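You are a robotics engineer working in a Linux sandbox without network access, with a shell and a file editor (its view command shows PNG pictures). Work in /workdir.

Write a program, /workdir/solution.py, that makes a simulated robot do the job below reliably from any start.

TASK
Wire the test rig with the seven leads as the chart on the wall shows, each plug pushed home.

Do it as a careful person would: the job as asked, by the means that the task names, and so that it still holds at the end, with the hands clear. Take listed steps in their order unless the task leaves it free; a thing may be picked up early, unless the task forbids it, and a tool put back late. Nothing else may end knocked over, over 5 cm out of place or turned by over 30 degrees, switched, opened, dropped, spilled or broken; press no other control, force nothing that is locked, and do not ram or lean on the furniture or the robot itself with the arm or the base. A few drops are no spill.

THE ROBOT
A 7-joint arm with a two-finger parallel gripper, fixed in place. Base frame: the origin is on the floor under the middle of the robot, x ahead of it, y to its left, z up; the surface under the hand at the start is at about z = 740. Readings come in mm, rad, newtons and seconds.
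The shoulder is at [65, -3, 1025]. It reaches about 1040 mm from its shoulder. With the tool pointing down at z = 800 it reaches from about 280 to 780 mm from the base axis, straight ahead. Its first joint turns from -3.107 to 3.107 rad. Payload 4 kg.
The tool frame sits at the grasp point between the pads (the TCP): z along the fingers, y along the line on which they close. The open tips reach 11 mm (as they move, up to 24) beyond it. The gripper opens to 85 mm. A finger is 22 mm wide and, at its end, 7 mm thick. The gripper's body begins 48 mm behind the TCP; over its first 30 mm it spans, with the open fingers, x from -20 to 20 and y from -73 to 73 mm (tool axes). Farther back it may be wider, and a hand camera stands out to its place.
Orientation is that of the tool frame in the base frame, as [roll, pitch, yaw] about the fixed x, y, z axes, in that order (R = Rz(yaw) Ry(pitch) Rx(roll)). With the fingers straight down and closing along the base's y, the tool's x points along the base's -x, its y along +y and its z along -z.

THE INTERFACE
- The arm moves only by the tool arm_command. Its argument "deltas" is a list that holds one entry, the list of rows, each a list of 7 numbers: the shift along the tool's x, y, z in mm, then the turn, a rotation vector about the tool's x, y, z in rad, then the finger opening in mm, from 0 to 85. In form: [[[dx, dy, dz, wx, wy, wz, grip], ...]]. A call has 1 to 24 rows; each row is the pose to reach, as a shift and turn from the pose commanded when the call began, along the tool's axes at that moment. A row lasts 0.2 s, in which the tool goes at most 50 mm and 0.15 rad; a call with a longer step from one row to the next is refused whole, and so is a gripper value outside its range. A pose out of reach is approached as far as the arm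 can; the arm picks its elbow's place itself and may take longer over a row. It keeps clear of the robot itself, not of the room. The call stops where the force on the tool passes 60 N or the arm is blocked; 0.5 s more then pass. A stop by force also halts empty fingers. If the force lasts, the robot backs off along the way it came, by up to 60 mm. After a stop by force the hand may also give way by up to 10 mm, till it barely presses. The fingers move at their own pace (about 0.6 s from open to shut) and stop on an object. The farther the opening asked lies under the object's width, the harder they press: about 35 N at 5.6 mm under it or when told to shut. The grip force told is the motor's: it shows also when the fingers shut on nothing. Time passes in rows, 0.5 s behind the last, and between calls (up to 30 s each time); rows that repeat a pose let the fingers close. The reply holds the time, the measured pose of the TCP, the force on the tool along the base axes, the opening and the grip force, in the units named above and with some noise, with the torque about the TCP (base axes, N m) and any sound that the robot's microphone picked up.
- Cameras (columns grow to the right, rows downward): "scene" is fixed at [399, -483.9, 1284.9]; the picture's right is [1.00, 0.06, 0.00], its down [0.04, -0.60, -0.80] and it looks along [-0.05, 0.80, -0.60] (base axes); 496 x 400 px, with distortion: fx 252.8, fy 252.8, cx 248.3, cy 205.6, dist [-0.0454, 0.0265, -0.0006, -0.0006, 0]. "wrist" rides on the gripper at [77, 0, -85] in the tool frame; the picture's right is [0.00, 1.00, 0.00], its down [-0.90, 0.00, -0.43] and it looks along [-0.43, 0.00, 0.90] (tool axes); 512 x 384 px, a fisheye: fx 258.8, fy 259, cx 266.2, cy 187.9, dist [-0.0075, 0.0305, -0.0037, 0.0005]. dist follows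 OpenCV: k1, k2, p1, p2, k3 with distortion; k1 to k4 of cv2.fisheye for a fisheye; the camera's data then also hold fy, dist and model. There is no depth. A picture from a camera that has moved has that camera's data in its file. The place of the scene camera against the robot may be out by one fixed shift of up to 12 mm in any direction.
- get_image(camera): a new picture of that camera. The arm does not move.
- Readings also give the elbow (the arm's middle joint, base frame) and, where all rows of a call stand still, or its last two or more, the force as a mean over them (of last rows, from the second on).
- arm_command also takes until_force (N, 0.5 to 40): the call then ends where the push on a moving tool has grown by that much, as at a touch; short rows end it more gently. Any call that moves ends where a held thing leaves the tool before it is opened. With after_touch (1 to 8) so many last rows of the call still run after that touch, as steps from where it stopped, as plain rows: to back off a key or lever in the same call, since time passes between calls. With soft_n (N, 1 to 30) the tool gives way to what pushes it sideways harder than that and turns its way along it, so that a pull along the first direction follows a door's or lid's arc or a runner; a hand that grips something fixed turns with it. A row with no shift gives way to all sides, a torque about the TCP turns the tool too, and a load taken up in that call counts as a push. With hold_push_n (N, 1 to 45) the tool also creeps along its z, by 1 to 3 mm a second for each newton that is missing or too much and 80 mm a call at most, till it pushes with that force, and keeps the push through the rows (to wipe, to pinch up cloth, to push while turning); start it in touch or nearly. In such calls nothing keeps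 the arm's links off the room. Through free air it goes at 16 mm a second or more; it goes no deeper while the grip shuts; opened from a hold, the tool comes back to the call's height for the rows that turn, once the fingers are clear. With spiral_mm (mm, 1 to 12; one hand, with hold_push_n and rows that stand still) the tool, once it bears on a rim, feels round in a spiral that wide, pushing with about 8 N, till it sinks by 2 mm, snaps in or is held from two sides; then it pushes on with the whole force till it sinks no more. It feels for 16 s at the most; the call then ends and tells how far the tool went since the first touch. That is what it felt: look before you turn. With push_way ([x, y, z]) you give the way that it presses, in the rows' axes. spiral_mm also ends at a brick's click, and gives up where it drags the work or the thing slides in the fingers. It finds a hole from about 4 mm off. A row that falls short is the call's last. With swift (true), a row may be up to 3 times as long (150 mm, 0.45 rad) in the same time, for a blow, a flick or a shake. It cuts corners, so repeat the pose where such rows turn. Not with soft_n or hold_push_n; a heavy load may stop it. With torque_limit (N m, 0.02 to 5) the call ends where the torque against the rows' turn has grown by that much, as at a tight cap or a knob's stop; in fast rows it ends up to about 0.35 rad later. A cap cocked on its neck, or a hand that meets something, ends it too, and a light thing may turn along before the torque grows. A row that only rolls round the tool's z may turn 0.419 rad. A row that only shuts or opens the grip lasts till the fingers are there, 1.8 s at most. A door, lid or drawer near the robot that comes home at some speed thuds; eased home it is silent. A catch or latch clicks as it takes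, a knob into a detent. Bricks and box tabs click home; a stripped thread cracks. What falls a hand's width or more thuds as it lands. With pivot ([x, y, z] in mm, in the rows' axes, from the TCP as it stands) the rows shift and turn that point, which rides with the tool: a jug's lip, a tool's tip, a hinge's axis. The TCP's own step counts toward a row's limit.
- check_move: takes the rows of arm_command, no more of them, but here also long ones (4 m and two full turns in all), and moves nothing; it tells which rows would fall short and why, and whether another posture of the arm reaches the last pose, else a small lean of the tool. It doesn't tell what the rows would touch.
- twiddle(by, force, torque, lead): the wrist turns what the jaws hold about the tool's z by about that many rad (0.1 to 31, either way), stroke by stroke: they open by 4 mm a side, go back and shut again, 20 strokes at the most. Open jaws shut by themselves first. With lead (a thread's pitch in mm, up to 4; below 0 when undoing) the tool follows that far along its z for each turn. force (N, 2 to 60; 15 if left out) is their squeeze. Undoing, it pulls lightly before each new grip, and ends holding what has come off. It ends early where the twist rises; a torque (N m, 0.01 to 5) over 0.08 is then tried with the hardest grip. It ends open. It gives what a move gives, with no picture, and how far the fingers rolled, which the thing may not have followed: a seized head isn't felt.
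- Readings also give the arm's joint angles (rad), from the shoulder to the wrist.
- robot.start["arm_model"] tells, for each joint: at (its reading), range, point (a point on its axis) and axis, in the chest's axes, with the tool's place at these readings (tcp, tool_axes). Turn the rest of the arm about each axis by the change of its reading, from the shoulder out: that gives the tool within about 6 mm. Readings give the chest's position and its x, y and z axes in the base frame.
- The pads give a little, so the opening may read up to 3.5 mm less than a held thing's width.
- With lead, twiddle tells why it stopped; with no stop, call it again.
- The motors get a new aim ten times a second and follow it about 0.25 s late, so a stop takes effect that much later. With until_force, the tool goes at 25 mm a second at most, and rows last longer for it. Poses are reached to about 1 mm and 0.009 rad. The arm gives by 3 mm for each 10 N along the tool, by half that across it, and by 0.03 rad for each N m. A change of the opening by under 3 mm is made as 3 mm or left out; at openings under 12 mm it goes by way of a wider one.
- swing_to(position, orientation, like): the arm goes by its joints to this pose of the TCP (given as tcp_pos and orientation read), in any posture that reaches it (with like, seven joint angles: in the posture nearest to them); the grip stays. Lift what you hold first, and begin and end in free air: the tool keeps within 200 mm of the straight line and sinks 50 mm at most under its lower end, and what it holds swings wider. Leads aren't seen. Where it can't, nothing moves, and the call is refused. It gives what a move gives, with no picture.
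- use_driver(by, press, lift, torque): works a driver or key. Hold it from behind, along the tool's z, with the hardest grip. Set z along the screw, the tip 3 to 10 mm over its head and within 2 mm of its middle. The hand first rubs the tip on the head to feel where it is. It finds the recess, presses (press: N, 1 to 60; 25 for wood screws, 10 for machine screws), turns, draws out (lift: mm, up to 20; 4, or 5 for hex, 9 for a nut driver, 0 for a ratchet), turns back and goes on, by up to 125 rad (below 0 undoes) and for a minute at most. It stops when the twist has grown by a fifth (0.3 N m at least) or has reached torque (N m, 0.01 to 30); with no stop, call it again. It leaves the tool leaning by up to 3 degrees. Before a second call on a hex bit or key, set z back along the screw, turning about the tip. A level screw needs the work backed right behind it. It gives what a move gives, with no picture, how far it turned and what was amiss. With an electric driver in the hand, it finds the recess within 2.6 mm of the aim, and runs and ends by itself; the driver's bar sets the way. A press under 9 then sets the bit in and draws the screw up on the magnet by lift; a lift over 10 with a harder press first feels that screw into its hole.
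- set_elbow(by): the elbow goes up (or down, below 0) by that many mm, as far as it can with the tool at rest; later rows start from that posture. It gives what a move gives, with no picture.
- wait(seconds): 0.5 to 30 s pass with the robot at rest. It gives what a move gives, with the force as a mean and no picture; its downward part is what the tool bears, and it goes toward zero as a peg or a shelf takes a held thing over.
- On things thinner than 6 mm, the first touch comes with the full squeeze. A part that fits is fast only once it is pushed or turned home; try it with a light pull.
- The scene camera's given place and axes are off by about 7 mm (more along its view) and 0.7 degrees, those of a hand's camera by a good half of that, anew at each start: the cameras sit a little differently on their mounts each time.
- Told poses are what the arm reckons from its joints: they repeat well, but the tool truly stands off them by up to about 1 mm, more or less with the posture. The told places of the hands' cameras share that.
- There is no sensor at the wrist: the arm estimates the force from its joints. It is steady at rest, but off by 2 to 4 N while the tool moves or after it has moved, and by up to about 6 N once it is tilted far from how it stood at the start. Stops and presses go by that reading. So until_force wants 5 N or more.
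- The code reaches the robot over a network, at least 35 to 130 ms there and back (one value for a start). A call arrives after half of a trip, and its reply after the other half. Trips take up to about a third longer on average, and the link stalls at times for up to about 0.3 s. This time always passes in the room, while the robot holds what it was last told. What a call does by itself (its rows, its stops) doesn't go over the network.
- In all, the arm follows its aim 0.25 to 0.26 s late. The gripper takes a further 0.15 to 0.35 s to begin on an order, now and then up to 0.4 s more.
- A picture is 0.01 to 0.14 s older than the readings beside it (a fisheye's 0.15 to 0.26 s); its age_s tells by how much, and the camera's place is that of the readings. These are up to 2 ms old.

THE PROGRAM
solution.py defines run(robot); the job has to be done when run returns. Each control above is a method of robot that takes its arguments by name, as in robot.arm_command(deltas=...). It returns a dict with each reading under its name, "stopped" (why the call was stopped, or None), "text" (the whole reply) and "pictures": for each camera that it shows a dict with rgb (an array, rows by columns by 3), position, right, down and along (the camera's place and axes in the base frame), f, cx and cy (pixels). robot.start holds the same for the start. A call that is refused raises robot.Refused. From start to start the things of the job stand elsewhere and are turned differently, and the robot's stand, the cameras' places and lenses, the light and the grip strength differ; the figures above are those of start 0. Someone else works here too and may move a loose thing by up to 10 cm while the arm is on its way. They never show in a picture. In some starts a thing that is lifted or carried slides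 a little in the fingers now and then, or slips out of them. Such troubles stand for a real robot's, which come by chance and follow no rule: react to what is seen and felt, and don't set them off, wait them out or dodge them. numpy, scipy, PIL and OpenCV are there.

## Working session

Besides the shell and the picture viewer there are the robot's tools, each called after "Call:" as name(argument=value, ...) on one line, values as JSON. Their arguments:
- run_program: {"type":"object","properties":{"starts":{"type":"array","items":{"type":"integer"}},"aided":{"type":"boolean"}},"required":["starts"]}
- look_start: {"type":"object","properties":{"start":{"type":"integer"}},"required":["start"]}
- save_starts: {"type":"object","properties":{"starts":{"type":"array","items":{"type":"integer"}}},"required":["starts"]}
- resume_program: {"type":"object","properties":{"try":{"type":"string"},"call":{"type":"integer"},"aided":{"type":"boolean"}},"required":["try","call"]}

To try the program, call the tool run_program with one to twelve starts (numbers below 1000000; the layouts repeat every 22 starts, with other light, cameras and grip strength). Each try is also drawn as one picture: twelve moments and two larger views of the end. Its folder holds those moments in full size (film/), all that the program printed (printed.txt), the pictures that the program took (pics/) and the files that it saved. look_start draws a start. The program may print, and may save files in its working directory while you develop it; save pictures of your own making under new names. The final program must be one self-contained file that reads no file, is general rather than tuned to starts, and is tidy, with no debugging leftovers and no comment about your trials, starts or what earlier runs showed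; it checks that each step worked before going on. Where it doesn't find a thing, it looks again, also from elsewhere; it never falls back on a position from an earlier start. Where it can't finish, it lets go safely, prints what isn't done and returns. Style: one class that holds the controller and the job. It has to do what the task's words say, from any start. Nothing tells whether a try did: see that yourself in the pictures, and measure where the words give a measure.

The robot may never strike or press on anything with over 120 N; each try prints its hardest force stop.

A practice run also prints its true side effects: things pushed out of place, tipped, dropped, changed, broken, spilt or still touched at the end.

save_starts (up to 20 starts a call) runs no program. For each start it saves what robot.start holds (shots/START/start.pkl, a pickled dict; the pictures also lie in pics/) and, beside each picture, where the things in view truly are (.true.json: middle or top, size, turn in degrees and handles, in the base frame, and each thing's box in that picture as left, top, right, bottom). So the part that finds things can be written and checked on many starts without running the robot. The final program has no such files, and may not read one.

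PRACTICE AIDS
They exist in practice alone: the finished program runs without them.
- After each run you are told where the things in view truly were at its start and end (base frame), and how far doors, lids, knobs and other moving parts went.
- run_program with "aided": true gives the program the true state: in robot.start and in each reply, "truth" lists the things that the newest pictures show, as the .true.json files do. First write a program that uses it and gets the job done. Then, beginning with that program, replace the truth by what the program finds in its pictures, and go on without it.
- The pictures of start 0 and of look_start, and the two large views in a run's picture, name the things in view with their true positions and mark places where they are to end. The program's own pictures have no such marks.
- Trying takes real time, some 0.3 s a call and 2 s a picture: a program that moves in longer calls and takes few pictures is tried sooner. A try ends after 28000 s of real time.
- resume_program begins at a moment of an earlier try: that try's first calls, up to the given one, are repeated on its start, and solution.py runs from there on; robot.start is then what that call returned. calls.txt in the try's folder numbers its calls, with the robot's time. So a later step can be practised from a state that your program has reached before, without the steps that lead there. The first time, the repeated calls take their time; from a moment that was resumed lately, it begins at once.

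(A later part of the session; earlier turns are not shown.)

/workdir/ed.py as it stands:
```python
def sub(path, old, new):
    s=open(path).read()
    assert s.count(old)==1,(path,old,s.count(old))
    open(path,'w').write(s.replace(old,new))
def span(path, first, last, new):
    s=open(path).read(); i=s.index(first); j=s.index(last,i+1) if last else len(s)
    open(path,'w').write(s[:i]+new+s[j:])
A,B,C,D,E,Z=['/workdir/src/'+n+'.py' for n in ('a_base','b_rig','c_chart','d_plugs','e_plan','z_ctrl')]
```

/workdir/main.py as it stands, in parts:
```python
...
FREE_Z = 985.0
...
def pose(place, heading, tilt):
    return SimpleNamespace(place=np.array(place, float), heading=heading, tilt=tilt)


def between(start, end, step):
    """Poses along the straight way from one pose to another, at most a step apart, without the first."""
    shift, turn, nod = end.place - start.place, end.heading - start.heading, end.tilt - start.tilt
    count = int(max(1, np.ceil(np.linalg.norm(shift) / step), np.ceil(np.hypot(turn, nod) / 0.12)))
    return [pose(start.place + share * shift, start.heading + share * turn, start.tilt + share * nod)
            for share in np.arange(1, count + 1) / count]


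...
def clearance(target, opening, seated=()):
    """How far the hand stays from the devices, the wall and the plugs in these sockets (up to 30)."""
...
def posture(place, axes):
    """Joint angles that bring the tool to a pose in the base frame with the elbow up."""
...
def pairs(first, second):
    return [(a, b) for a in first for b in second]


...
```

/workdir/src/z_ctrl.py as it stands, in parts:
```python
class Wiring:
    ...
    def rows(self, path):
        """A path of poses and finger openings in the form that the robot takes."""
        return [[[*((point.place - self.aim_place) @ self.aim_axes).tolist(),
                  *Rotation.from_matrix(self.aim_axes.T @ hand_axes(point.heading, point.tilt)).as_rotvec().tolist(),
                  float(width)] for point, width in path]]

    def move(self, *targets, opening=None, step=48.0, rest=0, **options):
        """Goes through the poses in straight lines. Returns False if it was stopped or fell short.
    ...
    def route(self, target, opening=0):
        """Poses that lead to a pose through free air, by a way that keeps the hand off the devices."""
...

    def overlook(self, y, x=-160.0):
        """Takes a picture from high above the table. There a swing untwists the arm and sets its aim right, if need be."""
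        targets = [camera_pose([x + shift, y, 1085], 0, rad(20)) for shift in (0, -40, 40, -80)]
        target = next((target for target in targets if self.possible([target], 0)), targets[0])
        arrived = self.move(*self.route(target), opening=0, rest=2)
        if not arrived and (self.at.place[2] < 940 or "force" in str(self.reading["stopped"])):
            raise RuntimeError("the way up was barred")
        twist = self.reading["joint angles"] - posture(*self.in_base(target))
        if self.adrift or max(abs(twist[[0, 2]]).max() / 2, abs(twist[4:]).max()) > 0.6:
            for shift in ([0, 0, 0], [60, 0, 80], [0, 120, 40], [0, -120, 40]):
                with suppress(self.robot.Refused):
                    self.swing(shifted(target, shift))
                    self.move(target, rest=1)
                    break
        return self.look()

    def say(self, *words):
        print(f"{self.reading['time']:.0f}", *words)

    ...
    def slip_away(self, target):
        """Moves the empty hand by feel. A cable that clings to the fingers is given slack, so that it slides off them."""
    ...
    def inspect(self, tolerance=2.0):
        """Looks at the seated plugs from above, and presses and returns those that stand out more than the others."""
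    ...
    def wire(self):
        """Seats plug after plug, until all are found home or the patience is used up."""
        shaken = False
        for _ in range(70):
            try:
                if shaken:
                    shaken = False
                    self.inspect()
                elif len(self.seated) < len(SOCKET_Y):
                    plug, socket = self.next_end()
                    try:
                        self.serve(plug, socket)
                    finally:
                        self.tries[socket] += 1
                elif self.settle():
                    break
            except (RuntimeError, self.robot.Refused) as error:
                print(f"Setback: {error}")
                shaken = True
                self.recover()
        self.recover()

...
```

View /workdir/v/a.png

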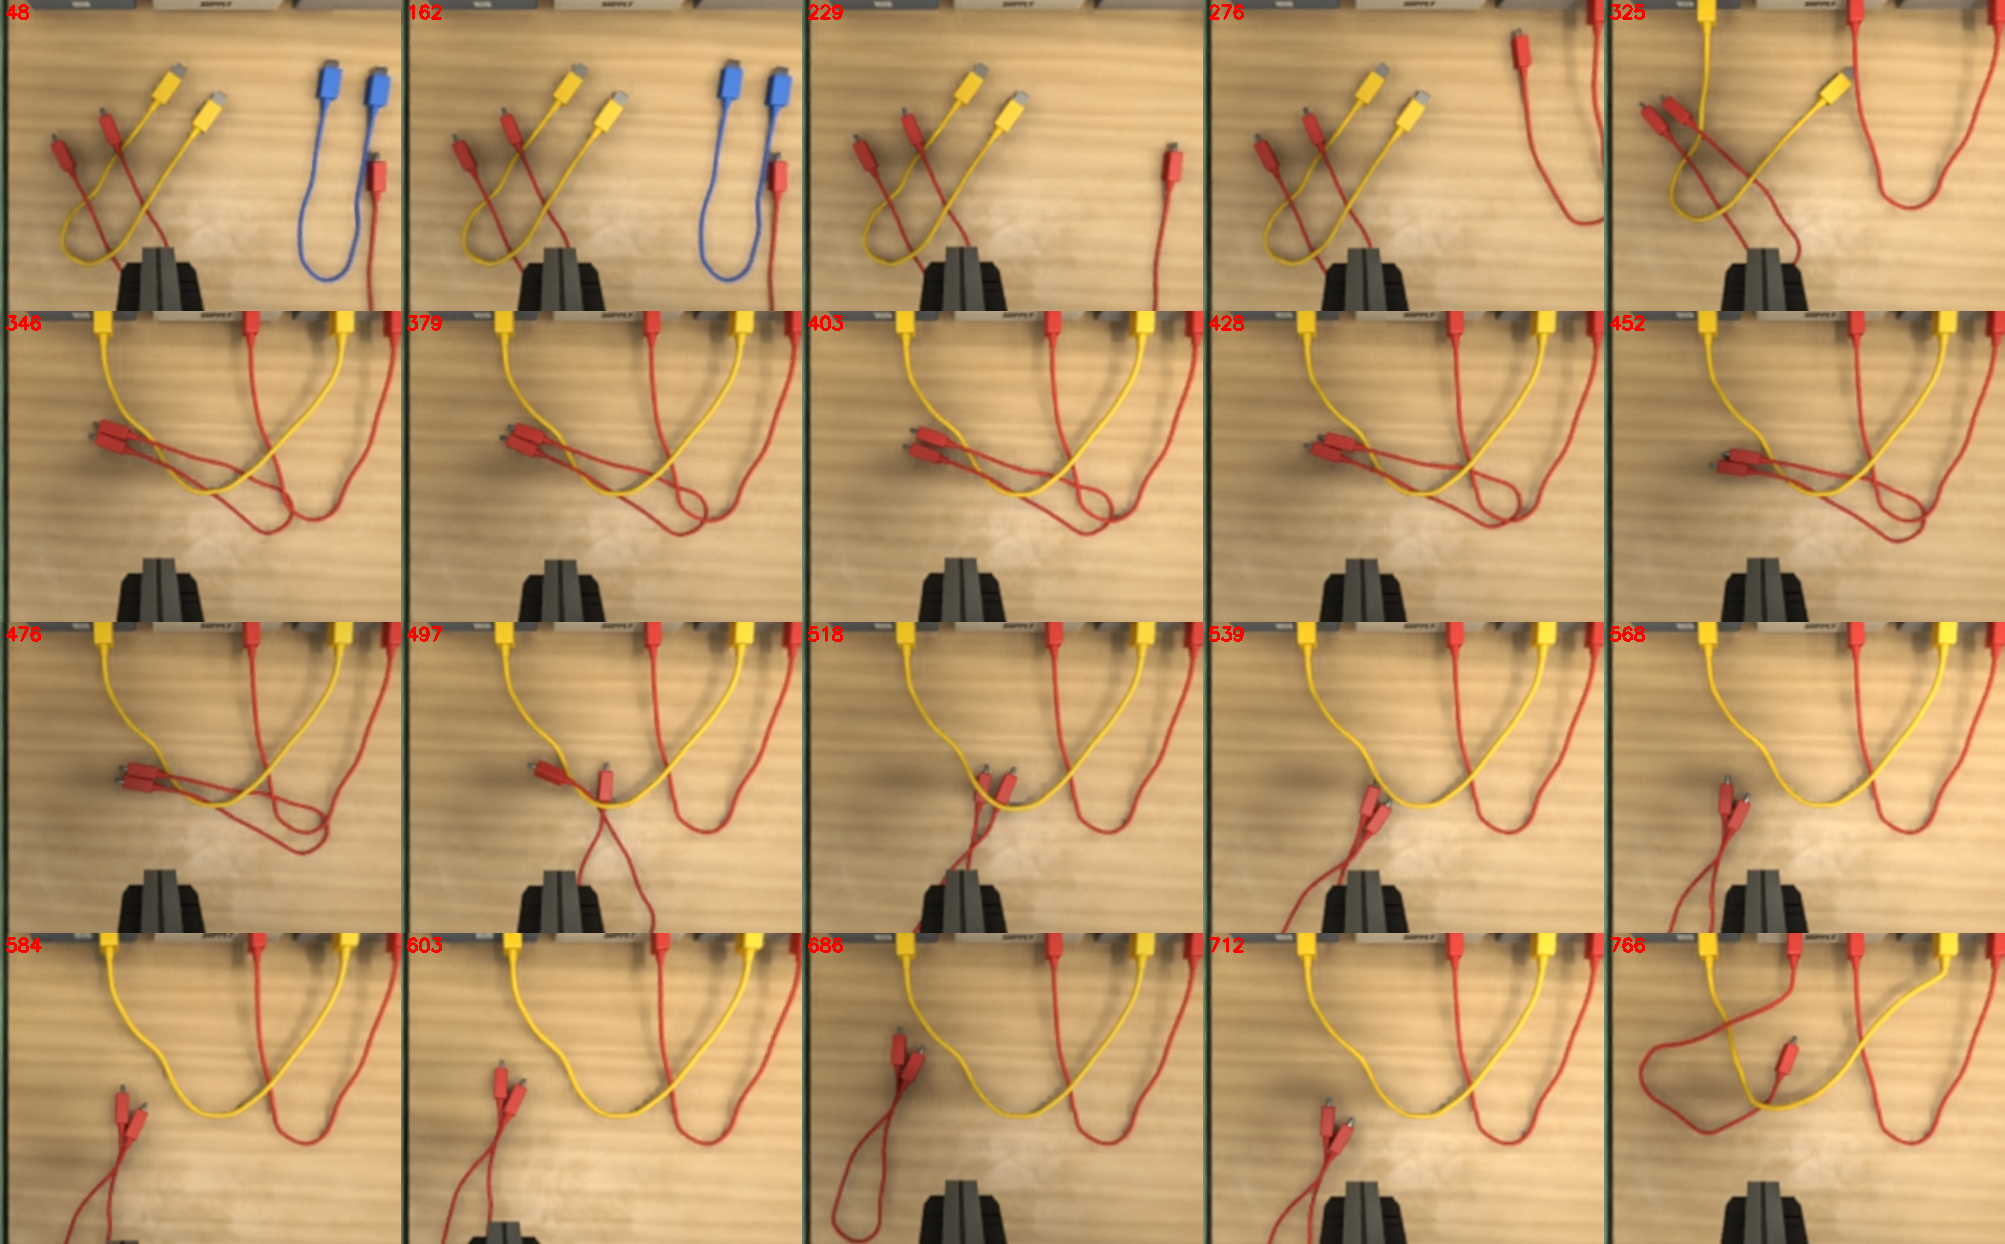

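```bash
cd /workdir && cat > e1.py <<'E'
from ed import *
sub(Z,'''        arrived = self.move(*self.route(target), opening=0, rest=2)
        if not arrived and (self.at.place[2] < 940 or "force" in str(self.reading["stopped"])):
            raise RuntimeError("the way up was barred")
''','''        if not self.move(*self.route(target), opening=0, rest=2):
            if "force" in str(self.reading["stopped"]) or self.climb() < 860:
                raise RuntimeError("the way up was barred")
''')
sub(Z,'''    def overlook(self, y, x=-160.0):''','''    def climb(self):
        """Takes the empty hand up by a way that the arm can go from a twisted posture. Returns the height reached."""
        x, y, z = self.at.place
        for aside, tilt in pairs((0, -120, 120, -200, 200), (self.at.tilt, 0.0)) if z < 940 else ():
            top = pose([min(x, -90), y + aside, FREE_Z], self.at.heading, tilt)
            path = between(self.at, top, 48)
            room = min(clearance(point, self.opening) for point in path) >= min(12, clearance(self.at, self.opening))
            if room and "every row" in self.robot.check_move(deltas=self.rows(pairs(path, [self.opening])))["text"]:
                self.say("climb", aside, round(np.degrees(tilt)))
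                self.slip_away(top)
                break
        return self.at.place[2]

    def overlook(self, y, x=-160.0):''')
sub(Z,'''                    shaken = False
                    self.inspect()
''','''                    shaken = False
                    self.overlook(np.clip(self.at.place[1], -270, 270))
                    self.inspect()
''')
E
python3 e1.py && cat > a1.txt <<'E'
w.adrift = False
w.wire()
print('seated', sorted(w.seated))
E
python3 build.py resume runs/026_start153 149 act a1.txt; python3 lint.py
```

```text
[3, 4, 5, 6, 9]
unused method __getattr__
unused attr w
unused attr w
862 145                 self.say("halted", self.at.place.round(), self.reading["stopped"], [l for l in self.reading["text"].split("\n") if "reach" in l])
915 65                 self.say("climb", aside, round(np.degrees(tilt)))
936 26     def say(self, *words):
937 52         print(f"{self.reading['time']:.0f}", *words)
957 89             self.say("rig", rig.mount_error[:3].round(1), rig.seen, round(rig.misfit, 2))
1001 142         self.say("survey", len(views), " ".join("%s(%d,%d,%d,%.1f)" % (p.colour[:3], *p.spot, np.degrees(p.heading), p.score) for p in plugs))
1032 87         self.say("pairs", colour, sorted(round(min(999, cost)) for cost, _ in options))
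1112 30             self.look()  # DEV
1121 106             self.say("shed", self.at.place.round(), round(np.degrees(self.at.tilt)), self.force().round())
1141 110             self.say("gripped", self.reading["width"], self.reading["finger_force"], self.held.front.round(1))
1142 45             if grip.entry: self.look()  # DEV
1146 49         self.say("missed", self.reading["width"])
1147 26         self.look()  # DEV
1169 49         if not seen: self.say("not there")  # DEV
1186 129         self.say("tug", plug.spot.round(), "pinch", np.round([*spot, np.degrees(along), np.degrees(tilt)]), "goal", goal.round())
1189 26         self.look()  # DEV
1191 54             self.say("pinched", self.reading["width"])
1216 141             self.say("  push", (round(np.degrees(pitch)), *offset), travel, round(depth, 1), load.round(), self.reading["width"], self.heard)
1233 26         self.look()  # DEV
1245 54                 self.say("out", socket, round(out, 1))
1277 103         self.say("== socket", socket, plug.colour, "tilt", station and round(np.degrees(station.tilt)))
1281 171         if seen: self.say("plug", seen.spot.round(1), round(np.degrees(seen.heading)), grip and [round(float(v), 2) for k, v in vars(grip).items() if 
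1282 68         if grip and grip.entry: self.say('entry', grip.entry)  # DEV
1294 48         self.say("press", socket, round(out, 1))
1312 107         self.say("outs", round(usual, 1), " ".join("%d:%.1f" % (k, outs[k] - usual) for k in sorted(outs)))
1354 42                 print(f"Setback: {error}")
1364 88             for y in np.copysign(1, self.at.place[1]) * np.array([270, 0, -270]):  # DEV
1365 39                 self.overlook(y)  # DEV
1367 38             print(f"Stopped: {error}")
1369 102         print(f"Not plugged in: {', '.join(undone)}" if undone else "All seven leads are plugged in.")
1386 156                                 sockets=None if w.sockets is None else w.sockets.tolist(), links=w.links, seated=sorted(w.seated), opening=float(w.ope
1399 1322 _STATE = {'origin': [422.7006026774199, 476.2799653378061, 0.0], 'frame': [[0.7069713912433715, -0.7072421452115334, 0.0], [0.7072421452115335, 0.7069
1401 17     import pickle
1404 54     out, sys.stdout = sys.stdout, open('say.txt', 'w')
1414 41         print('seated', sorted(w.seated))
1417 51         pickle.dump(rec.log, open('log.pkl', 'wb'))
1419 104         print(''.join([l[:100].rstrip() + chr(10) for l in open('say.txt') if not l[0].isdigit()][-4:]))
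```

Call:
resume_program(try="026_start153", call=149)

```text
start 153: the program ran to its end; ended at 821 s after 279 calls; force stops 0; side effects: none; picture: runs/031_start153/film.png
truly, at the start (base frame, mm): red power lead middle [-37.0, 569.0, 743.0]; red power plug middle [58.0, 636.0, 746.0], turned -67.0 degrees; red power plug middle [77.0, 592.0, 746.0], turned -67.0 degrees; yellow network lead middle [81.0, 511.0, 743.0]; yellow network plug middle [186.0, 563.0, 747.0], turned -75.0 degrees; yellow network plug middle [198.0, 517.0, 747.0], turned -75.0 degrees; red power lead middle [202.0, 415.0, 743.0]; red power plug middle [281.0, 499.0, 746.0], turned -55.0 degrees; red power plug middle [309.0, 460.0, 746.0], turned -55.0 degrees; blue usb lead middle [313.0, 343.0, 743.0]; blue usb plug middle [360.0, 448.0, 746.0], turned -36.0 degrees; blue usb plug middle [399.0, 420.0, 746.0], turned -36.0 degrees; black video lead middle [423.0, 253.0, 744.0]; black video plug middle [432.0, 368.0, 746.0], turned -16.0 degrees; black video plug middle [478.0, 354.0, 746.0], turned -16.0 degrees; green audio lead middle [402.0, 136.0, 742.0]
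truly, at the end (base frame, mm): red power lead middle [121.0, 601.0, 761.0]; red power plug middle [154.0, 722.0, 780.0], turned -45.0 degrees; red power plug middle [244.0, 633.0, 780.0], turned -45.0 degrees; yellow network lead middle [194.0, 543.0, 763.0]; yellow network plug middle [190.0, 689.0, 780.0], turned -45.0 degrees; yellow network plug middle [339.0, 540.0, 780.0], turned -45.0 degrees; red power lead middle [249.0, 474.0, 760.0]; red power plug middle [281.0, 595.0, 780.0], turned -45.0 degrees; red power plug middle [371.0, 505.0, 780.0], turned -45.0 degrees; blue usb lead middle [405.0, 329.0, 765.0]; blue usb plug middle [405.0, 471.0, 780.0], turned -44.0 degrees; blue usb plug middle [518.0, 358.0, 780.0], turned -45.0 degrees; black video lead middle [419.0, 309.0, 762.0]; black video plug middle [439.0, 437.0, 780.0], turned -45.0 degrees; black video plug middle [552.0, 324.0, 780.0], turned -45.0 degrees; green audio lead middle [486.0, 253.0, 768.0]
seated [0, 1, 2, 3, 4, 5, 6, 7, 8, 9, 10, 11, 12, 13]
```

```bash
cd /workdir && grep -v "  push" runs/031_start153/say.txt | cut -c1-200 | head -70
```

```text
299 halted [-91. 105. 886.] None ["out of reach, approached as far as the arm can: row 1 (row 1: the arm would meet the robot's body; short by 43.0 mm and 0.035 rad)"]
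299 climb -120 0
320 survey 3 yel(-79,229,32,1.5)
320 pairs yellow [0]
320 == socket 1 yellow tilt 20
324 plug [-79.4 229.5] 36 [0.61, 6.0, 0.0, 30.0, 0.0, -0.08]
330 gripped 16.0 47.0 [11.6  0.  34.4]
362 out 1 -0.5
370 survey 3 red(-144,372,-20,1.5) red(-163,328,-20,1.5) gre(-138,-207,20,1.4) gre(-157,-163,24,1.4) bla(-46,-123,23,1.5) bla(-69,-81,27,1.5) bla(-45,-366,-14,1.5) bla(-34,-319,-11,1.5)
370 pairs red [0]
370 pairs green [0]
370 pairs black [14, 149, 166]
370 == socket 0 red tilt 20
376 plug [-144.7  372.4] -22 [0.61, 6.0, 0.0, 27.0, 0.01, -0.07]
382 gripped 12.8 47.0 [11.1 -0.  34.1]
420 out 0 -0.4
422 survey 1 red(-134,271,-59,1.3)
422 pairs red [10]
422 == socket 2 red tilt 20
425 plug [-133.6  268.7] -59 [0.61, 14.0, -4.5, 27.0, 0.31, 0.36]
432 gripped 12.8 46.8 [17.9 -0.  38.7]
460 out 2 -0.8
466 survey 2 gre(-156,-162,20,1.4) gre(-139,-207,20,1.4) bla(-69,-82,27,1.5) bla(-46,-123,23,1.5) bla(-46,-364,-14,1.5) bla(-34,-316,-18,1.5)
466 pairs green [1]
466 pairs black [16, 180, 210]
466 == socket 10 black tilt 20
469 plug [ -46.2 -124. ] 30 [0.61, 10.0, 0.0, 35.0, 0.49, 0.45]
469 entry (15, np.float64(8.0))
479 gripped 20.8 47.1 [14.1  0.  37.4]
507 out 10 -0.0
511 survey 2 bla(-68,-79,27,1.5) bla(-47,-364,-14,1.5) bla(-34,-316,-14,1.5)
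511 pairs black [22, 137, 164]
511 == socket 7 black tilt 20
515 plug [-67.1 -80.7] 30 [0.61, 6.0, 0.0, 35.0, 0.0, -0.08]
522 gripped 21.2 46.6 [10.7 -0.  34.4]
550 out 7 -0.9
553 survey 1 gre(-138,-207,20,1.4) gre(-157,-163,18,1.3) bla(-47,-365,-14,1.5) bla(-35,-318,-11,1.5)
553 pairs green [0]
553 pairs black [0]
553 == socket 13 black tilt 20
556 plug [ -46.7 -364.7] -12 [0.61, 6.0, 0.0, 35.0, 0.0, -0.08]
562 gripped 21.2 46.4 [10.2  0.  34. ]
589 out 13 -0.9
591 survey 1 bla(-25,-315,2,1.5)
591 pairs black [2]
591 == socket 11 black tilt 20
594 plug [ -25.5 -315.1] 2 [0.79, 6.0, 0.0, 35.0, 0.0, -0.08]
601 gripped 20.8 46.6 [ 7.1 -0.  36.2]
628 out 11 -0.9
630 survey 1 gre(-139,-207,24,1.4) gre(-158,-163,20,1.4)
630 pairs green [0]
630 == socket 12 green tilt 20
632 plug [-139.9 -207.3] 21 [0.61, 6.0, 0.0, 26.0, 0.0, -0.08]
639 gripped 12.0 46.6 [10.4  0.  34.7]
671 out 12 -1.4
673 survey 1 gre(-158,-162,20,1.4)
673 pairs green [0]
673 == socket 8 green tilt 20
675 plug [-158.  -162.8] 20 [0.26, 14.0, -4.5, 26.0, 1.06, 1.1]
681 missed 0.0
695 not there
695 tug [-158. -163.] pinch [-176. -224.   76.    5.] goal [-178. -218.]
705 pinched 1.3
726 survey 1 gre(-175,-210,72,1.4)
726 pairs green [8]
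726 == socket 8 green tilt 20
730 plug [-176.  -210.4] 72 [0.61, 6.0, 0.0, 26.0, 0.0, -0.08]
736 gripped 12.0 46.6 [10.6 -0.  34.7]
770 out 8 -1.0
780 outs -0.1 0:-0.3 1:0.1 2:0.1 3:0.1 4:0.1 5:-0.4 6:0.0 7:-0.3 8:-0.3 9:1.1 10:0.0 11:-0.0 12:-0.0 13:-0.1
```

```bash
cd /workdir && cat > e1.py <<'E'
from ed import *
sub(Z,'''            if "force" in str(self.reading["stopped"]) or self.climb() < 860:
                raise RuntimeError("the way up was barred")
''','''            struck = "force" in str(self.reading["stopped"])
            if not struck and self.at.place[2] < 940:
                self.climb()
            if struck or self.at.place[2] < 860:
                raise RuntimeError("the way up was barred")
''')
span(Z,'    def climb(self):','    def overlook(self','''    def climb(self):
        """Takes the empty hand up by a way that the arm can go from a twisted posture, if there is one."""
        x, y, _ = self.at.place
        for aside, tilt in pairs((0, -120, 120, -200, 200), (self.at.tilt, 0.0)):
            top = pose([min(x, -90), y + aside, FREE_Z], self.at.heading, tilt)
            path = between(self.at, top, 48)
            room = min(clearance(point, self.opening) for point in path) >= min(12, clearance(self.at, self.opening))
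            if room and "every row" in self.robot.check_move(deltas=self.rows(pairs(path, [self.opening])))["text"]:
                self.say("climb", aside, round(np.degrees(tilt)))
                self.slip_away(top)
                return

''')
E
python3 e1.py && python3 build.py final && python3 lint.py; cp solution.py final_v9.py; rm -rf src_v9; cp -r src src_v9; diff final_v8.py final_v9.py; wc -l solution.py; python3 -c "import solution"
```

```text
1330 42                 print(f"Setback: {error}")
1341 38             print(f"Stopped: {error}")
1343 102         print(f"Not plugged in: {', '.join(undone)}" if undone else "All seven leads are plugged in.")
840a841,846
>     def rows(self, path):
>         """A path of poses and finger openings in the form that the robot takes."""
>         return [[[*((point.place - self.aim_place) @ self.aim_axes).tolist(),
>                   *Rotation.from_matrix(self.aim_axes.T @ hand_axes(point.heading, point.tilt)).as_rotvec().tolist(),
>                   float(width)] for point, width in path]]
> 
852,855c858
<             rows = [[*(point.place - self.aim_place) @ self.aim_axes,
<                      *Rotation.from_matrix(self.aim_axes.T @ hand_axes(point.heading, point.tilt)).as_rotvec(),
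<                      width] for point, width in part]
<             self.reading = self.robot.arm_command(deltas=[np.array(rows).tolist()], **options)
---
>             self.reading = self.robot.arm_command(deltas=self.rows(part), **options)
902a906,916
>     def climb(self):
>         """Takes the empty hand up by a way that the arm can go from a twisted posture, if there is one."""
>         x, y, _ = self.at.place
>         for aside, tilt in pairs((0, -120, 120, -200, 200), (self.at.tilt, 0.0)):
>             top = pose([min(x, -90), y + aside, FREE_Z], self.at.heading, tilt)
>             path = between(self.at, top, 48)
>             room = min(clearance(point, self.opening) for point in path) >= min(12, clearance(self.at, self.opening))
>             if room and "every row" in self.robot.check_move(deltas=self.rows(pairs(path, [self.opening])))["text"]:
>                 self.slip_away(top)
>                 return
> 
907,909c921,926
<         arrived = self.move(*self.route(target), opening=0, rest=2)
<         if not arrived and (self.at.place[2] < 940 or "force" in str(self.reading["stopped"])):
<             raise RuntimeError("the way up was barred")
---
>         if not self.move(*self.route(target), opening=0, rest=2):
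>             struck = "force" in str(self.reading["stopped"])
>             if not struck and self.at.place[2] < 940:
>                 self.climb()
>             if struck or self.at.place[2] < 860:
>                 raise RuntimeError("the way up was barred")
1301a1319
>                     self.overlook(np.clip(self.at.place[1], -270, 270))
1347 solution.py
```

Call:
run_program(starts=[175,171,155,156,157,158,159,161,162,163,164,165])

```text
start 175: the program ran to its end; ended at 748 s after 367 calls; force stops 0; side effects: none; picture: runs/032_start175/film.png
truly, at the start (base frame, mm): red power lead middle [-37.0, 569.0, 743.0]; red power plug middle [58.0, 636.0, 746.0], turned -67.0 degrees; red power plug middle [77.0, 592.0, 746.0], turned -67.0 degrees; yellow network lead middle [81.0, 511.0, 743.0]; yellow network plug middle [186.0, 563.0, 747.0], turned -75.0 degrees; yellow network plug middle [198.0, 517.0, 747.0], turned -75.0 degrees; red power lead middle [202.0, 415.0, 743.0]; red power plug middle [281.0, 499.0, 746.0], turned -55.0 degrees; red power plug middle [309.0, 460.0, 746.0], turned -55.0 degrees; blue usb lead middle [313.0, 343.0, 743.0]; blue usb plug middle [360.0, 448.0, 746.0], turned -36.0 degrees; blue usb plug middle [399.0, 420.0, 746.0], turned -36.0 degrees; black video lead middle [423.0, 253.0, 744.0]; black video plug middle [432.0, 368.0, 746.0], turned -16.0 degrees; black video plug middle [478.0, 354.0, 746.0], turned -16.0 degrees; green audio lead middle [402.0, 136.0, 742.0]
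truly, at the end (base frame, mm): red power lead middle [121.0, 601.0, 762.0]; red power plug middle [154.0, 722.0, 780.0], turned -45.0 degrees; red power plug middle [244.0, 633.0, 780.0], turned -45.0 degrees; yellow network lead middle [194.0, 543.0, 763.0]; yellow network plug middle [190.0, 689.0, 780.0], turned -45.0 degrees; yellow network plug middle [339.0, 540.0, 780.0], turned -45.0 degrees; red power lead middle [249.0, 474.0, 760.0]; red power plug middle [281.0, 595.0, 780.0], turned -45.0 degrees; red power plug middle [371.0, 505.0, 780.0], turned -45.0 degrees; blue usb lead middle [407.0, 328.0, 765.0]; blue usb plug middle [405.0, 471.0, 780.0], turned -45.0 degrees; blue usb plug middle [518.0, 357.0, 779.0], turned -41.0 degrees; black video lead middle [419.0, 308.0, 763.0]; black video plug middle [439.0, 436.0, 781.0], turned -45.0 degrees; black video plug middle [552.0, 324.0, 780.0], turned -46.0 degrees; green audio lead middle [486.0, 253.0, 768.0]
All seven leads are plugged in.

start 171: the program ran to its end; ended at 1564 s after 725 calls; force stops 0; side effects: none; picture: runs/032_start171/film.png
truly, at the start (base frame, mm): red power lead middle [349.0, 224.0, 743.0]; red power plug middle [439.0, 297.0, 747.0], turned -63.0 degrees; red power plug middle [464.0, 250.0, 747.0], turned -67.0 degrees; yellow network lead middle [399.0, 241.0, 745.0]; yellow network plug middle [506.0, 195.0, 747.0], turned -126.0 degrees; yellow network plug middle [479.0, 155.0, 747.0], turned -125.0 degrees; red power lead middle [305.0, -35.0, 743.0]; red power plug middle [419.0, -12.0, 746.0], turned -90.0 degrees; red power plug middle [418.0, -60.0, 746.0], turned -90.0 degrees; blue usb lead middle [395.0, 28.0, 743.0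]; blue usb plug middle [510.0, 35.0, 746.0], turned -99.0 degrees; blue usb plug middle [503.0, -12.0, 746.0], turned -99.0 degrees; black video lead middle [353.0, -153.0, 743.0]; black video plug middle [466.0, -133.0, 746.0], turned -92.0 degrees; black video plug middle [465.0, -181.0, 746.0], turned -92.0 degrees; green audio lead middle [428.0, -296.0, 742.0]
truly, at the end (base frame, mm): red power lead middle [472.0, 242.0, 763.0]; red power plug middle [569.0, 175.0, 781.0], turned -90.0 degrees; red power plug middle [570.0, 302.0, 780.0], turned -89.0 degrees; yellow network lead middle [471.0, 147.0, 761.0]; yellow network plug middle [571.0, 253.0, 780.0], turned -89.0 degrees; yellow network plug middle [571.0, 42.0, 780.0], turned -90.0 degrees; red power lead middle [463.0, 56.0, 758.0]; red power plug middle [570.0, 122.0, 780.0], turned -90.0 degrees; red power plug middle [570.0, -5.0, 780.0], turned -90.0 degrees; blue usb lead middle [464.0, -133.0, 763.0]; blue usb plug middle [569.0, -53.0, 780.0], turned -90.0 degrees; blue usb plug middle [570.0, -213.0, 780.0], turned -90.0 degrees; black video lead middle [464.0, -181.0, 762.0]; black video plug middle [570.0, -102.0, 780.0], turned -90.0 degrees; black video plug middle [570.0, -261.0, 780.0], turned -90.0 degrees; green audio lead middle [475.0, -264.0, 760.0]
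All seven leads are plugged in.

start 155: the program ran to its end; ended at 745 s after 380 calls; force stops 0; side effects: none; picture: runs/032_start155/film.png
truly, at the start (base frame, mm): red power lead middle [112.0, 494.0, 743.0]; red power plug middle [206.0, 561.0, 746.0], turned -66.0 degrees; red power plug middle [225.0, 517.0, 746.0], turned -66.0 degrees; yellow network lead middle [213.0, 465.0, 743.0]; yellow network plug middle [311.0, 528.0, 747.0], turned -69.0 degrees; yellow network plug middle [328.0, 483.0, 747.0], turned -69.0 degrees; red power lead middle [394.0, 343.0, 743.0]; red power plug middle [421.0, 455.0, 746.0], turned -26.0 degrees; red power plug middle [465.0, 434.0, 746.0], turned -26.0 degrees; blue usb lead middle [392.0, 221.0, 743.0]; blue usb plug middle [444.0, 324.0, 746.0], turned -39.0 degrees; blue usb plug middle [481.0, 294.0, 746.0], turned -39.0 degrees; black video lead middle [508.0, 195.0, 743.0]; black video plug middle [552.0, 301.0, 746.0], turned -34.0 degrees; black video plug middle [592.0, 274.0, 746.0], turned -34.0 degrees; green audio lead middle [615.0, 132.0, 742.0]
truly, at the end (base frame, mm): red power lead middle [263.0, 530.0, 761.0]; red power plug middle [295.0, 651.0, 779.0], turned -45.0 degrees; red power plug middle [385.0, 562.0, 780.0], turned -45.0 degrees; yellow network lead middle [335.0, 472.0, 763.0]; yellow network plug middle [331.0, 618.0, 780.0], turned -45.0 degrees; yellow network plug middle [480.0, 469.0, 780.0], turned -45.0 degrees; red power lead middle [391.0, 403.0, 760.0]; red power plug middle [423.0, 524.0, 780.0], turned -45.0 degrees; red power plug middle [512.0, 435.0, 780.0], turned -45.0 degrees; blue usb lead middle [528.0, 269.0, 763.0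]; blue usb plug middle [546.0, 401.0, 780.0], turned -45.0 degrees; blue usb plug middle [659.0, 287.0, 780.0], turned -46.0 degrees; black video lead middle [563.0, 235.0, 761.0]; black video plug middle [581.0, 366.0, 780.0], turned -45.0 degrees; black video plug middle [693.0, 253.0, 780.0], turned -45.0 degrees; green audio lead middle [627.0, 183.0, 766.0]
All seven leads are plugged in.

start 156: the program ran to its end; ended at 765 s after 367 calls; force stops 0; side effects: none; picture: runs/032_start156/film.png
truly, at the start (base frame, mm): red power lead middle [366.0, 278.0, 743.0]; red power plug middle [478.0, 308.0, 746.0], turned -87.0 degrees; red power plug middle [480.0, 260.0, 746.0], turned -87.0 degrees; yellow network lead middle [307.0, 181.0, 743.0]; yellow network plug middle [423.0, 164.0, 747.0], turned -110.0 degrees; yellow network plug middle [406.0, 119.0, 747.0], turned -110.0 degrees; red power lead middle [424.0, -2.0, 743.0]; red power plug middle [513.0, 74.0, 746.0], turned -61.0 degrees; red power plug middle [534.0, 30.0, 746.0], turned -62.0 degrees; blue usb lead middle [359.0, -50.0, 744.0]; blue usb plug middle [474.0, -53.0, 746.0], turned -106.0 degrees; blue usb plug middle [463.0, -99.0, 746.0], turned -99.0 degrees; black video lead middle [390.0, -131.0, 743.0]; black video plug middle [502.0, -156.0, 746.0], turned -115.0 degrees; black video plug middle [483.0, -200.0, 746.0], turned -115.0 degrees; green audio lead middle [310.0, -261.0, 742.0]
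truly, at the end (base frame, mm): red power lead middle [461.0, 239.0, 760.0]; red power plug middle [570.0, 302.0, 780.0], turned -90.0 degrees; red power plug middle [570.0, 175.0, 780.0], turned -90.0 degrees; yellow network lead middle [471.0, 147.0, 765.0]; yellow network plug middle [571.0, 253.0, 780.0], turned -90.0 degrees; yellow network plug middle [571.0, 42.0, 780.0], turned -90.0 degrees; red power lead middle [461.0, 58.0, 760.0]; red power plug middle [570.0, 122.0, 780.0], turned -90.0 degrees; red power plug middle [570.0, -5.0, 780.0], turned -90.0 degrees; blue usb lead middle [464.0, -133.0, 762.0]; blue usb plug middle [569.0, -53.0, 780.0], turned -90.0 degrees; blue usb plug middle [569.0, -213.0, 780.0], turned -91.0 degrees; black video lead middle [464.0, -181.0, 762.0]; black video plug middle [569.0, -102.0, 780.0], turned -90.0 degrees; black video plug middle [570.0, -261.0, 780.0], turned -90.0 degrees; green audio lead middle [473.0, -263.0, 767.0]
All seven leads are plugged in.

start 157: the program ran to its end; ended at 793 s after 393 calls; force stops 0; side effects: none; picture: runs/032_start157/film.png
truly, at the start (base frame, mm): red power lead middle [143.0, 554.0, 743.0]; red power plug middle [246.0, 608.0, 746.0], turned -74.0 degrees; red power plug middle [259.0, 562.0, 746.0], turned -74.0 degrees; yellow network lead middle [218.0, 350.0, 743.0]; yellow network plug middle [296.0, 437.0, 747.0], turned -54.0 degrees; yellow network plug middle [324.0, 399.0, 747.0], turned -54.0 degrees; red power lead middle [317.0, 347.0, 743.0]; red power plug middle [415.0, 414.0, 746.0], turned -77.0 degrees; red power plug middle [426.0, 367.0, 746.0], turned -77.0 degrees; blue usb lead middle [376.0, 250.0, 743.0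]; blue usb plug middle [477.0, 307.0, 746.0], turned -73.0 degrees; blue usb plug middle [491.0, 261.0, 746.0], turned -73.0 degrees; black video lead middle [511.0, 224.0, 744.0]; black video plug middle [597.0, 305.0, 746.0], turned -67.0 degrees; black video plug middle [615.0, 261.0, 746.0], turned -67.0 degrees; green audio lead middle [463.0, 117.0, 742.0]
truly, at the end (base frame, mm): red power lead middle [263.0, 531.0, 760.0]; red power plug middle [385.0, 562.0, 780.0], turned -45.0 degrees; yellow network lead middle [335.0, 472.0, 765.0]; yellow network plug middle [331.0, 618.0, 780.0], turned -45.0 degrees; yellow network plug middle [480.0, 469.0, 780.0], turned -45.0 degrees; red power lead middle [398.0, 397.0, 761.0]; red power plug middle [423.0, 524.0, 780.0], turned -45.0 degrees; red power plug middle [512.0, 435.0, 780.0], turned -45.0 degrees; blue usb lead middle [529.0, 269.0, 762.0]; blue usb plug middle [546.0, 401.0, 780.0], turned -45.0 degrees; blue usb plug middle [659.0, 287.0, 780.0], turned -45.0 degrees; black video lead middle [591.0, 221.0, 761.0]; black video plug middle [581.0, 366.0, 780.0], turned -45.0 degrees; black video plug middle [693.0, 253.0, 780.0], turned -44.0 degrees; green audio lead middle [623.0, 190.0, 764.0]; green audio plug middle [617.0, 334.0, 780.0], turned -45.0 degrees
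All seven leads are plugged in.

start 158: the program ran to its end; ended at 956 s after 456 calls; force stops 0; side effects: none; picture: runs/032_start158/film.png
truly, at the start (base frame, mm): red power lead middle [395.0, 413.0, 743.0]; red power plug middle [510.0, 429.0, 746.0], turned -93.0 degrees; red power plug middle [507.0, 381.0, 746.0], turned -93.0 degrees; yellow network lead middle [407.0, 329.0, 744.0]; yellow network plug middle [516.0, 285.0, 747.0], turned -125.0 degrees; yellow network plug middle [488.0, 245.0, 747.0], turned -124.0 degrees; red power lead middle [375.0, 124.0, 744.0]; red power plug middle [477.0, 193.0, 746.0], turned -70.0 degrees; red power plug middle [483.0, 138.0, 747.0], turned -63.0 degrees; blue usb lead middle [342.0, 94.0, 744.0]; blue usb plug middle [454.0, 63.0, 746.0], turned -118.0 degrees; blue usb plug middle [431.0, 20.0, 746.0], turned -118.0 degrees; black video lead middle [403.0, -70.0, 743.0]; black video plug middle [510.0, -27.0, 746.0], turned -80.0 degrees; black video plug middle [519.0, -74.0, 746.0], turned -80.0 degrees; green audio lead middle [410.0, -154.0, 742.0]
truly, at the end (base frame, mm): red power lead middle [461.0, 339.0, 761.0]; red power plug middle [570.0, 402.0, 780.0], turned -90.0 degrees; red power plug middle [570.0, 275.0, 780.0], turned -90.0 degrees; yellow network lead middle [471.0, 247.0, 763.0]; yellow network plug middle [571.0, 353.0, 780.0], turned -89.0 degrees; yellow network plug middle [571.0, 142.0, 780.0], turned -91.0 degrees; red power lead middle [466.0, 138.0, 761.0]; red power plug middle [570.0, 222.0, 780.0], turned -90.0 degrees; red power plug middle [570.0, 95.0, 780.0], turned -90.0 degrees; blue usb lead middle [472.0, -3.0, 768.0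]; blue usb plug middle [569.0, 47.0, 780.0], turned -90.0 degrees; blue usb plug middle [569.0, -113.0, 780.0], turned -90.0 degrees; black video lead middle [464.0, -81.0, 761.0]; black video plug middle [569.0, -2.0, 780.0], turned -90.0 degrees; black video plug middle [569.0, -161.0, 780.0], turned -90.0 degrees; green audio lead middle [473.0, -164.0, 767.0]
All seven leads are plugged in.

start 159: the program ran to its end; ended at 752 s after 364 calls; force stops 0; side effects: none; picture: runs/032_start159/film.png
truly, at the start (base frame, mm): red power lead middle [74.0, 536.0, 743.0]; red power plug middle [158.0, 615.0, 746.0], turned -59.0 degrees; red power plug middle [183.0, 573.0, 746.0], turned -59.0 degrees; yellow network lead middle [209.0, 479.0, 743.0]; yellow network plug middle [281.0, 577.0, 747.0], turned -45.0 degrees; yellow network plug middle [307.0, 533.0, 747.0], turned -45.0 degrees; red power lead middle [236.0, 394.0, 743.0]; red power plug middle [316.0, 473.0, 746.0], turned -57.0 degrees; red power plug middle [341.0, 445.0, 746.0], turned -56.0 degrees; blue usb lead middle [362.0, 276.0, 743.0]; blue usb plug middle [408.0, 381.0, 746.0], turned -35.0 degrees; blue usb plug middle [437.0, 360.0, 746.0], turned -29.0 degrees; black video lead middle [422.0, 268.0, 745.0]; black video plug middle [517.0, 339.0, 746.0], turned -62.0 degrees; black video plug middle [531.0, 292.0, 746.0], turned -63.0 degrees; green audio lead middle [564.0, 183.0, 742.0]
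truly, at the end (base frame, mm): red power lead middle [191.0, 603.0, 761.0]; red power plug middle [225.0, 722.0, 780.0], turned -45.0 degrees; red power plug middle [314.0, 633.0, 780.0], turned -45.0 degrees; yellow network lead middle [265.0, 543.0, 761.0]; yellow network plug middle [261.0, 689.0, 780.0], turned -44.0 degrees; yellow network plug middle [410.0, 540.0, 780.0], turned -45.0 degrees; red power lead middle [319.0, 474.0, 761.0]; red power plug middle [352.0, 595.0, 780.0], turned -45.0 degrees; red power plug middle [442.0, 505.0, 780.0], turned -45.0 degrees; blue usb lead middle [458.0, 340.0, 762.0]; blue usb plug middle [475.0, 471.0, 780.0], turned -45.0 degrees; blue usb plug middle [589.0, 358.0, 780.0], turned -45.0 degrees; black video lead middle [492.0, 306.0, 762.0]; black video plug middle [510.0, 437.0, 780.0], turned -45.0 degrees; black video plug middle [623.0, 324.0, 780.0], turned -45.0 degrees; green audio lead middle [556.0, 254.0, 767.0]
All seven leads are plugged in.

start 161: the program ran to its end; ended at 797 s after 370 calls; force stops 0; side effects: none; picture: runs/032_start161/film.png
truly, at the start (base frame, mm): red power lead middle [453.0, 166.0, 745.0]; red power plug middle [541.0, 239.0, 746.0], turned -64.0 degrees; red power plug middle [562.0, 196.0, 746.0], turned -64.0 degrees; yellow network lead middle [359.0, 223.0, 743.0]; yellow network plug middle [471.0, 190.0, 747.0], turned -118.0 degrees; yellow network plug middle [449.0, 148.0, 747.0], turned -118.0 degrees; red power lead middle [426.0, -11.0, 748.0]; red power plug middle [528.0, 46.0, 746.0], turned -82.0 degrees; red power plug middle [534.0, -2.0, 746.0], turned -82.0 degrees; blue usb lead middle [360.0, 36.0, 743.0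]; blue usb plug middle [465.0, -11.0, 746.0], turned -126.0 degrees; blue usb plug middle [437.0, -49.0, 746.0], turned -126.0 degrees; black video lead middle [393.0, -211.0, 743.0]; black video plug middle [496.0, -162.0, 746.0], turned -76.0 degrees; black video plug middle [510.0, -207.0, 746.0], turned -76.0 degrees; green audio lead middle [367.0, -282.0, 742.0]
truly, at the end (base frame, mm): red power lead middle [461.0, 237.0, 762.0]; red power plug middle [570.0, 302.0, 780.0], turned -90.0 degrees; red power plug middle [570.0, 175.0, 780.0], turned -90.0 degrees; yellow network lead middle [471.0, 147.0, 762.0]; yellow network plug middle [571.0, 253.0, 780.0], turned -90.0 degrees; yellow network plug middle [571.0, 42.0, 780.0], turned -90.0 degrees; red power lead middle [476.0, 21.0, 764.0]; red power plug middle [570.0, 122.0, 780.0], turned -90.0 degrees; red power plug middle [570.0, -5.0, 780.0], turned -90.0 degrees; blue usb lead middle [466.0, -120.0, 760.0]; blue usb plug middle [569.0, -53.0, 780.0], turned -90.0 degrees; blue usb plug middle [569.0, -213.0, 780.0], turned -90.0 degrees; black video lead middle [464.0, -181.0, 762.0]; black video plug middle [569.0, -102.0, 780.0], turned -90.0 degrees; black video plug middle [569.0, -261.0, 780.0], turned -91.0 degrees; green audio lead middle [473.0, -264.0, 767.0]
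All seven leads are plugged in.

start 162: the program ran to its end; ended at 781 s after 371 calls; force stops 0; side effects: none; picture: runs/032_start162/film.png
truly, at the start (base frame, mm): red power lead middle [415.0, 292.0, 743.0]; red power plug middle [527.0, 322.0, 746.0], turned -87.0 degrees; red power plug middle [529.0, 274.0, 746.0], turned -87.0 degrees; yellow network lead middle [366.0, 169.0, 745.0]; yellow network plug middle [462.0, 233.0, 747.0], turned -69.0 degrees; yellow network plug middle [477.0, 203.0, 747.0], turned -62.0 degrees; red power lead middle [356.0, 125.0, 743.0]; red power plug middle [467.0, 121.0, 746.0], turned -103.0 degrees; red power plug middle [469.0, 90.0, 746.0], turned -100.0 degrees; blue usb lead middle [371.0, -60.0, 743.0]; blue usb plug middle [475.0, -9.0, 746.0], turned -76.0 degrees; blue usb plug middle [487.0, -55.0, 746.0], turned -76.0 degrees; black video lead middle [427.0, -144.0, 743.0]; black video plug middle [540.0, -121.0, 746.0], turned -90.0 degrees; black video plug middle [539.0, -169.0, 746.0], turned -90.0 degrees; green audio lead middle [439.0, -276.0, 742.0]
truly, at the end (base frame, mm): red power lead middle [461.0, 290.0, 761.0]; red power plug middle [570.0, 352.0, 780.0], turned -90.0 degrees; red power plug middle [570.0, 225.0, 780.0], turned -90.0 degrees; yellow network lead middle [471.0, 197.0, 765.0]; yellow network plug middle [571.0, 303.0, 780.0], turned -90.0 degrees; yellow network plug middle [571.0, 92.0, 780.0], turned -90.0 degrees; red power lead middle [461.0, 110.0, 760.0]; red power plug middle [570.0, 172.0, 780.0], turned -90.0 degrees; red power plug middle [570.0, 45.0, 780.0], turned -90.0 degrees; blue usb lead middle [464.0, -83.0, 762.0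]; blue usb plug middle [569.0, -3.0, 780.0], turned -90.0 degrees; blue usb plug middle [569.0, -163.0, 780.0], turned -90.0 degrees; black video lead middle [464.0, -133.0, 761.0]; black video plug middle [569.0, -52.0, 780.0], turned -89.0 degrees; black video plug middle [570.0, -211.0, 780.0], turned -90.0 degrees; green audio lead middle [475.0, -207.0, 768.0]
All seven leads are plugged in.

start 163: the program ran to its end; ended at 768 s after 381 calls; force stops 0; side effects: none; picture: runs/032_start163/film.png
truly, at the start (base frame, mm): red power lead middle [344.0, 337.0, 743.0]; red power plug middle [459.0, 323.0, 746.0], turned -109.0 degrees; red power plug middle [443.0, 278.0, 746.0], turned -109.0 degrees; yellow network lead middle [488.0, 241.0, 744.0]; yellow network plug middle [608.0, 249.0, 747.0], turned -113.0 degrees; yellow network plug middle [589.0, 205.0, 747.0], turned -113.0 degrees; red power lead middle [486.0, 170.0, 743.0]; red power plug middle [599.0, 142.0, 746.0], turned -116.0 degrees; red power plug middle [578.0, 99.0, 746.0], turned -116.0 degrees; blue usb lead middle [380.0, -10.0, 743.0]; blue usb plug middle [489.0, 28.0, 746.0], turned -83.0 degrees; blue usb plug middle [495.0, -20.0, 746.0], turned -83.0 degrees; black video lead middle [490.0, -157.0, 743.0]; black video plug middle [587.0, -96.0, 746.0], turned -70.0 degrees; black video plug middle [604.0, -141.0, 746.0], turned -70.0 degrees; green audio lead middle [486.0, -312.0, 742.0]
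truly, at the end (base frame, mm): red power lead middle [511.0, 289.0, 761.0]; red power plug middle [620.0, 352.0, 780.0], turned -90.0 degrees; red power plug middle [620.0, 225.0, 780.0], turned -90.0 degrees; yellow network lead middle [525.0, 183.0, 762.0]; yellow network plug middle [621.0, 303.0, 780.0], turned -90.0 degrees; yellow network plug middle [621.0, 92.0, 780.0], turned -90.0 degrees; red power lead middle [517.0, 133.0, 761.0]; red power plug middle [620.0, 172.0, 780.0], turned -90.0 degrees; red power plug middle [620.0, 45.0, 780.0], turned -90.0 degrees; blue usb lead middle [514.0, -83.0, 763.0]; blue usb plug middle [619.0, -3.0, 780.0], turned -90.0 degrees; blue usb plug middle [619.0, -163.0, 780.0], turned -90.0 degrees; black video lead middle [514.0, -131.0, 761.0]; black video plug middle [619.0, -52.0, 780.0], turned -90.0 degrees; black video plug middle [620.0, -211.0, 780.0], turned -90.0 degrees; green audio lead middle [525.0, -212.0, 767.0]
All seven leads are plugged in.

start 164: the program ran to its end; ended at 742 s after 383 calls; force stops 0; side effects: none; picture: runs/032_start164/film.png
truly, at the start (base frame, mm): red power lead middle [98.0, 531.0, 743.0]; red power plug middle [164.0, 626.0, 746.0], turned -47.0 degrees; red power plug middle [197.0, 591.0, 746.0], turned -47.0 degrees; yellow network lead middle [246.0, 511.0, 743.0]; yellow network plug middle [315.0, 605.0, 747.0], turned -48.0 degrees; yellow network plug middle [347.0, 569.0, 747.0], turned -48.0 degrees; red power lead middle [347.0, 387.0, 743.0]; red power plug middle [379.0, 499.0, 746.0], turned -28.0 degrees; red power plug middle [421.0, 476.0, 746.0], turned -28.0 degrees; blue usb lead middle [429.0, 313.0, 743.0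]; blue usb plug middle [444.0, 427.0, 746.0], turned -21.0 degrees; blue usb plug middle [490.0, 412.0, 746.0], turned -20.0 degrees; black video lead middle [434.0, 245.0, 744.0]; black video plug middle [537.0, 298.0, 746.0], turned -74.0 degrees; black video plug middle [547.0, 256.0, 746.0], turned -72.0 degrees; green audio lead middle [536.0, 97.0, 742.0]
truly, at the end (base frame, mm): red power lead middle [227.0, 566.0, 761.0]; red power plug middle [350.0, 597.0, 780.0], turned -45.0 degrees; yellow network lead middle [300.0, 507.0, 766.0]; yellow network plug middle [296.0, 654.0, 780.0], turned -44.0 degrees; yellow network plug middle [445.0, 504.0, 780.0], turned -45.0 degrees; red power lead middle [355.0, 438.0, 760.0]; red power plug middle [387.0, 560.0, 780.0], turned -45.0 degrees; red power plug middle [477.0, 470.0, 779.0], turned -45.0 degrees; blue usb lead middle [493.0, 304.0, 763.0]; blue usb plug middle [511.0, 436.0, 780.0], turned -44.0 degrees; blue usb plug middle [624.0, 323.0, 780.0], turned -45.0 degrees; black video lead middle [527.0, 270.0, 762.0]; black video plug middle [546.0, 401.0, 780.0], turned -44.0 degrees; black video plug middle [657.0, 289.0, 780.0], turned -47.0 degrees; green audio lead middle [592.0, 219.0, 768.0]; green audio plug middle [581.0, 369.0, 780.0], turned -45.0 degrees
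All seven leads are plugged in.

start 165: the program ran to its end; ended at 805 s after 398 calls; force stops 0; side effects: none; picture: runs/032_start165/film.png
truly, at the start (base frame, mm): red power lead middle [119.0, 553.0, 743.0]; red power plug middle [167.0, 659.0, 746.0], turned -38.0 degrees; red power plug middle [204.0, 630.0, 746.0], turned -38.0 degrees; yellow network lead middle [132.0, 505.0, 745.0]; yellow network plug middle [243.0, 531.0, 747.0], turned -86.0 degrees; yellow network plug middle [246.0, 509.0, 747.0], turned -78.0 degrees; red power lead middle [304.0, 428.0, 743.0]; red power plug middle [354.0, 513.0, 746.0], turned -17.0 degrees; red power plug middle [400.0, 499.0, 746.0], turned -17.0 degrees; blue usb lead middle [291.0, 351.0, 743.0]; blue usb plug middle [364.0, 441.0, 746.0], turned -52.0 degrees; blue usb plug middle [394.0, 403.0, 746.0], turned -52.0 degrees; black video lead middle [386.0, 309.0, 743.0]; black video plug middle [486.0, 366.0, 746.0], turned -72.0 degrees; black video plug middle [501.0, 321.0, 746.0], turned -72.0 degrees; green audio lead middle [468.0, 139.0, 742.0]
truly, at the end (base frame, mm): red power lead middle [193.0, 601.0, 760.0]; red power plug middle [225.0, 722.0, 780.0], turned -45.0 degrees; red power plug middle [314.0, 633.0, 780.0], turned -45.0 degrees; yellow network lead middle [266.0, 543.0, 761.0]; yellow network plug middle [260.0, 689.0, 780.0], turned -45.0 degrees; yellow network plug middle [410.0, 540.0, 780.0], turned -45.0 degrees; red power lead middle [308.0, 504.0, 763.0]; red power plug middle [352.0, 595.0, 780.0], turned -45.0 degrees; red power plug middle [442.0, 505.0, 780.0], turned -45.0 degrees; blue usb lead middle [459.0, 338.0, 763.0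]; blue usb plug middle [476.0, 471.0, 780.0], turned -45.0 degrees; blue usb plug middle [589.0, 358.0, 780.0], turned -45.0 degrees; black video lead middle [492.0, 305.0, 762.0]; black video plug middle [510.0, 436.0, 780.0], turned -44.0 degrees; black video plug middle [623.0, 324.0, 780.0], turned -45.0 degrees; green audio lead middle [557.0, 253.0, 768.0]
All seven leads are plugged in.
```

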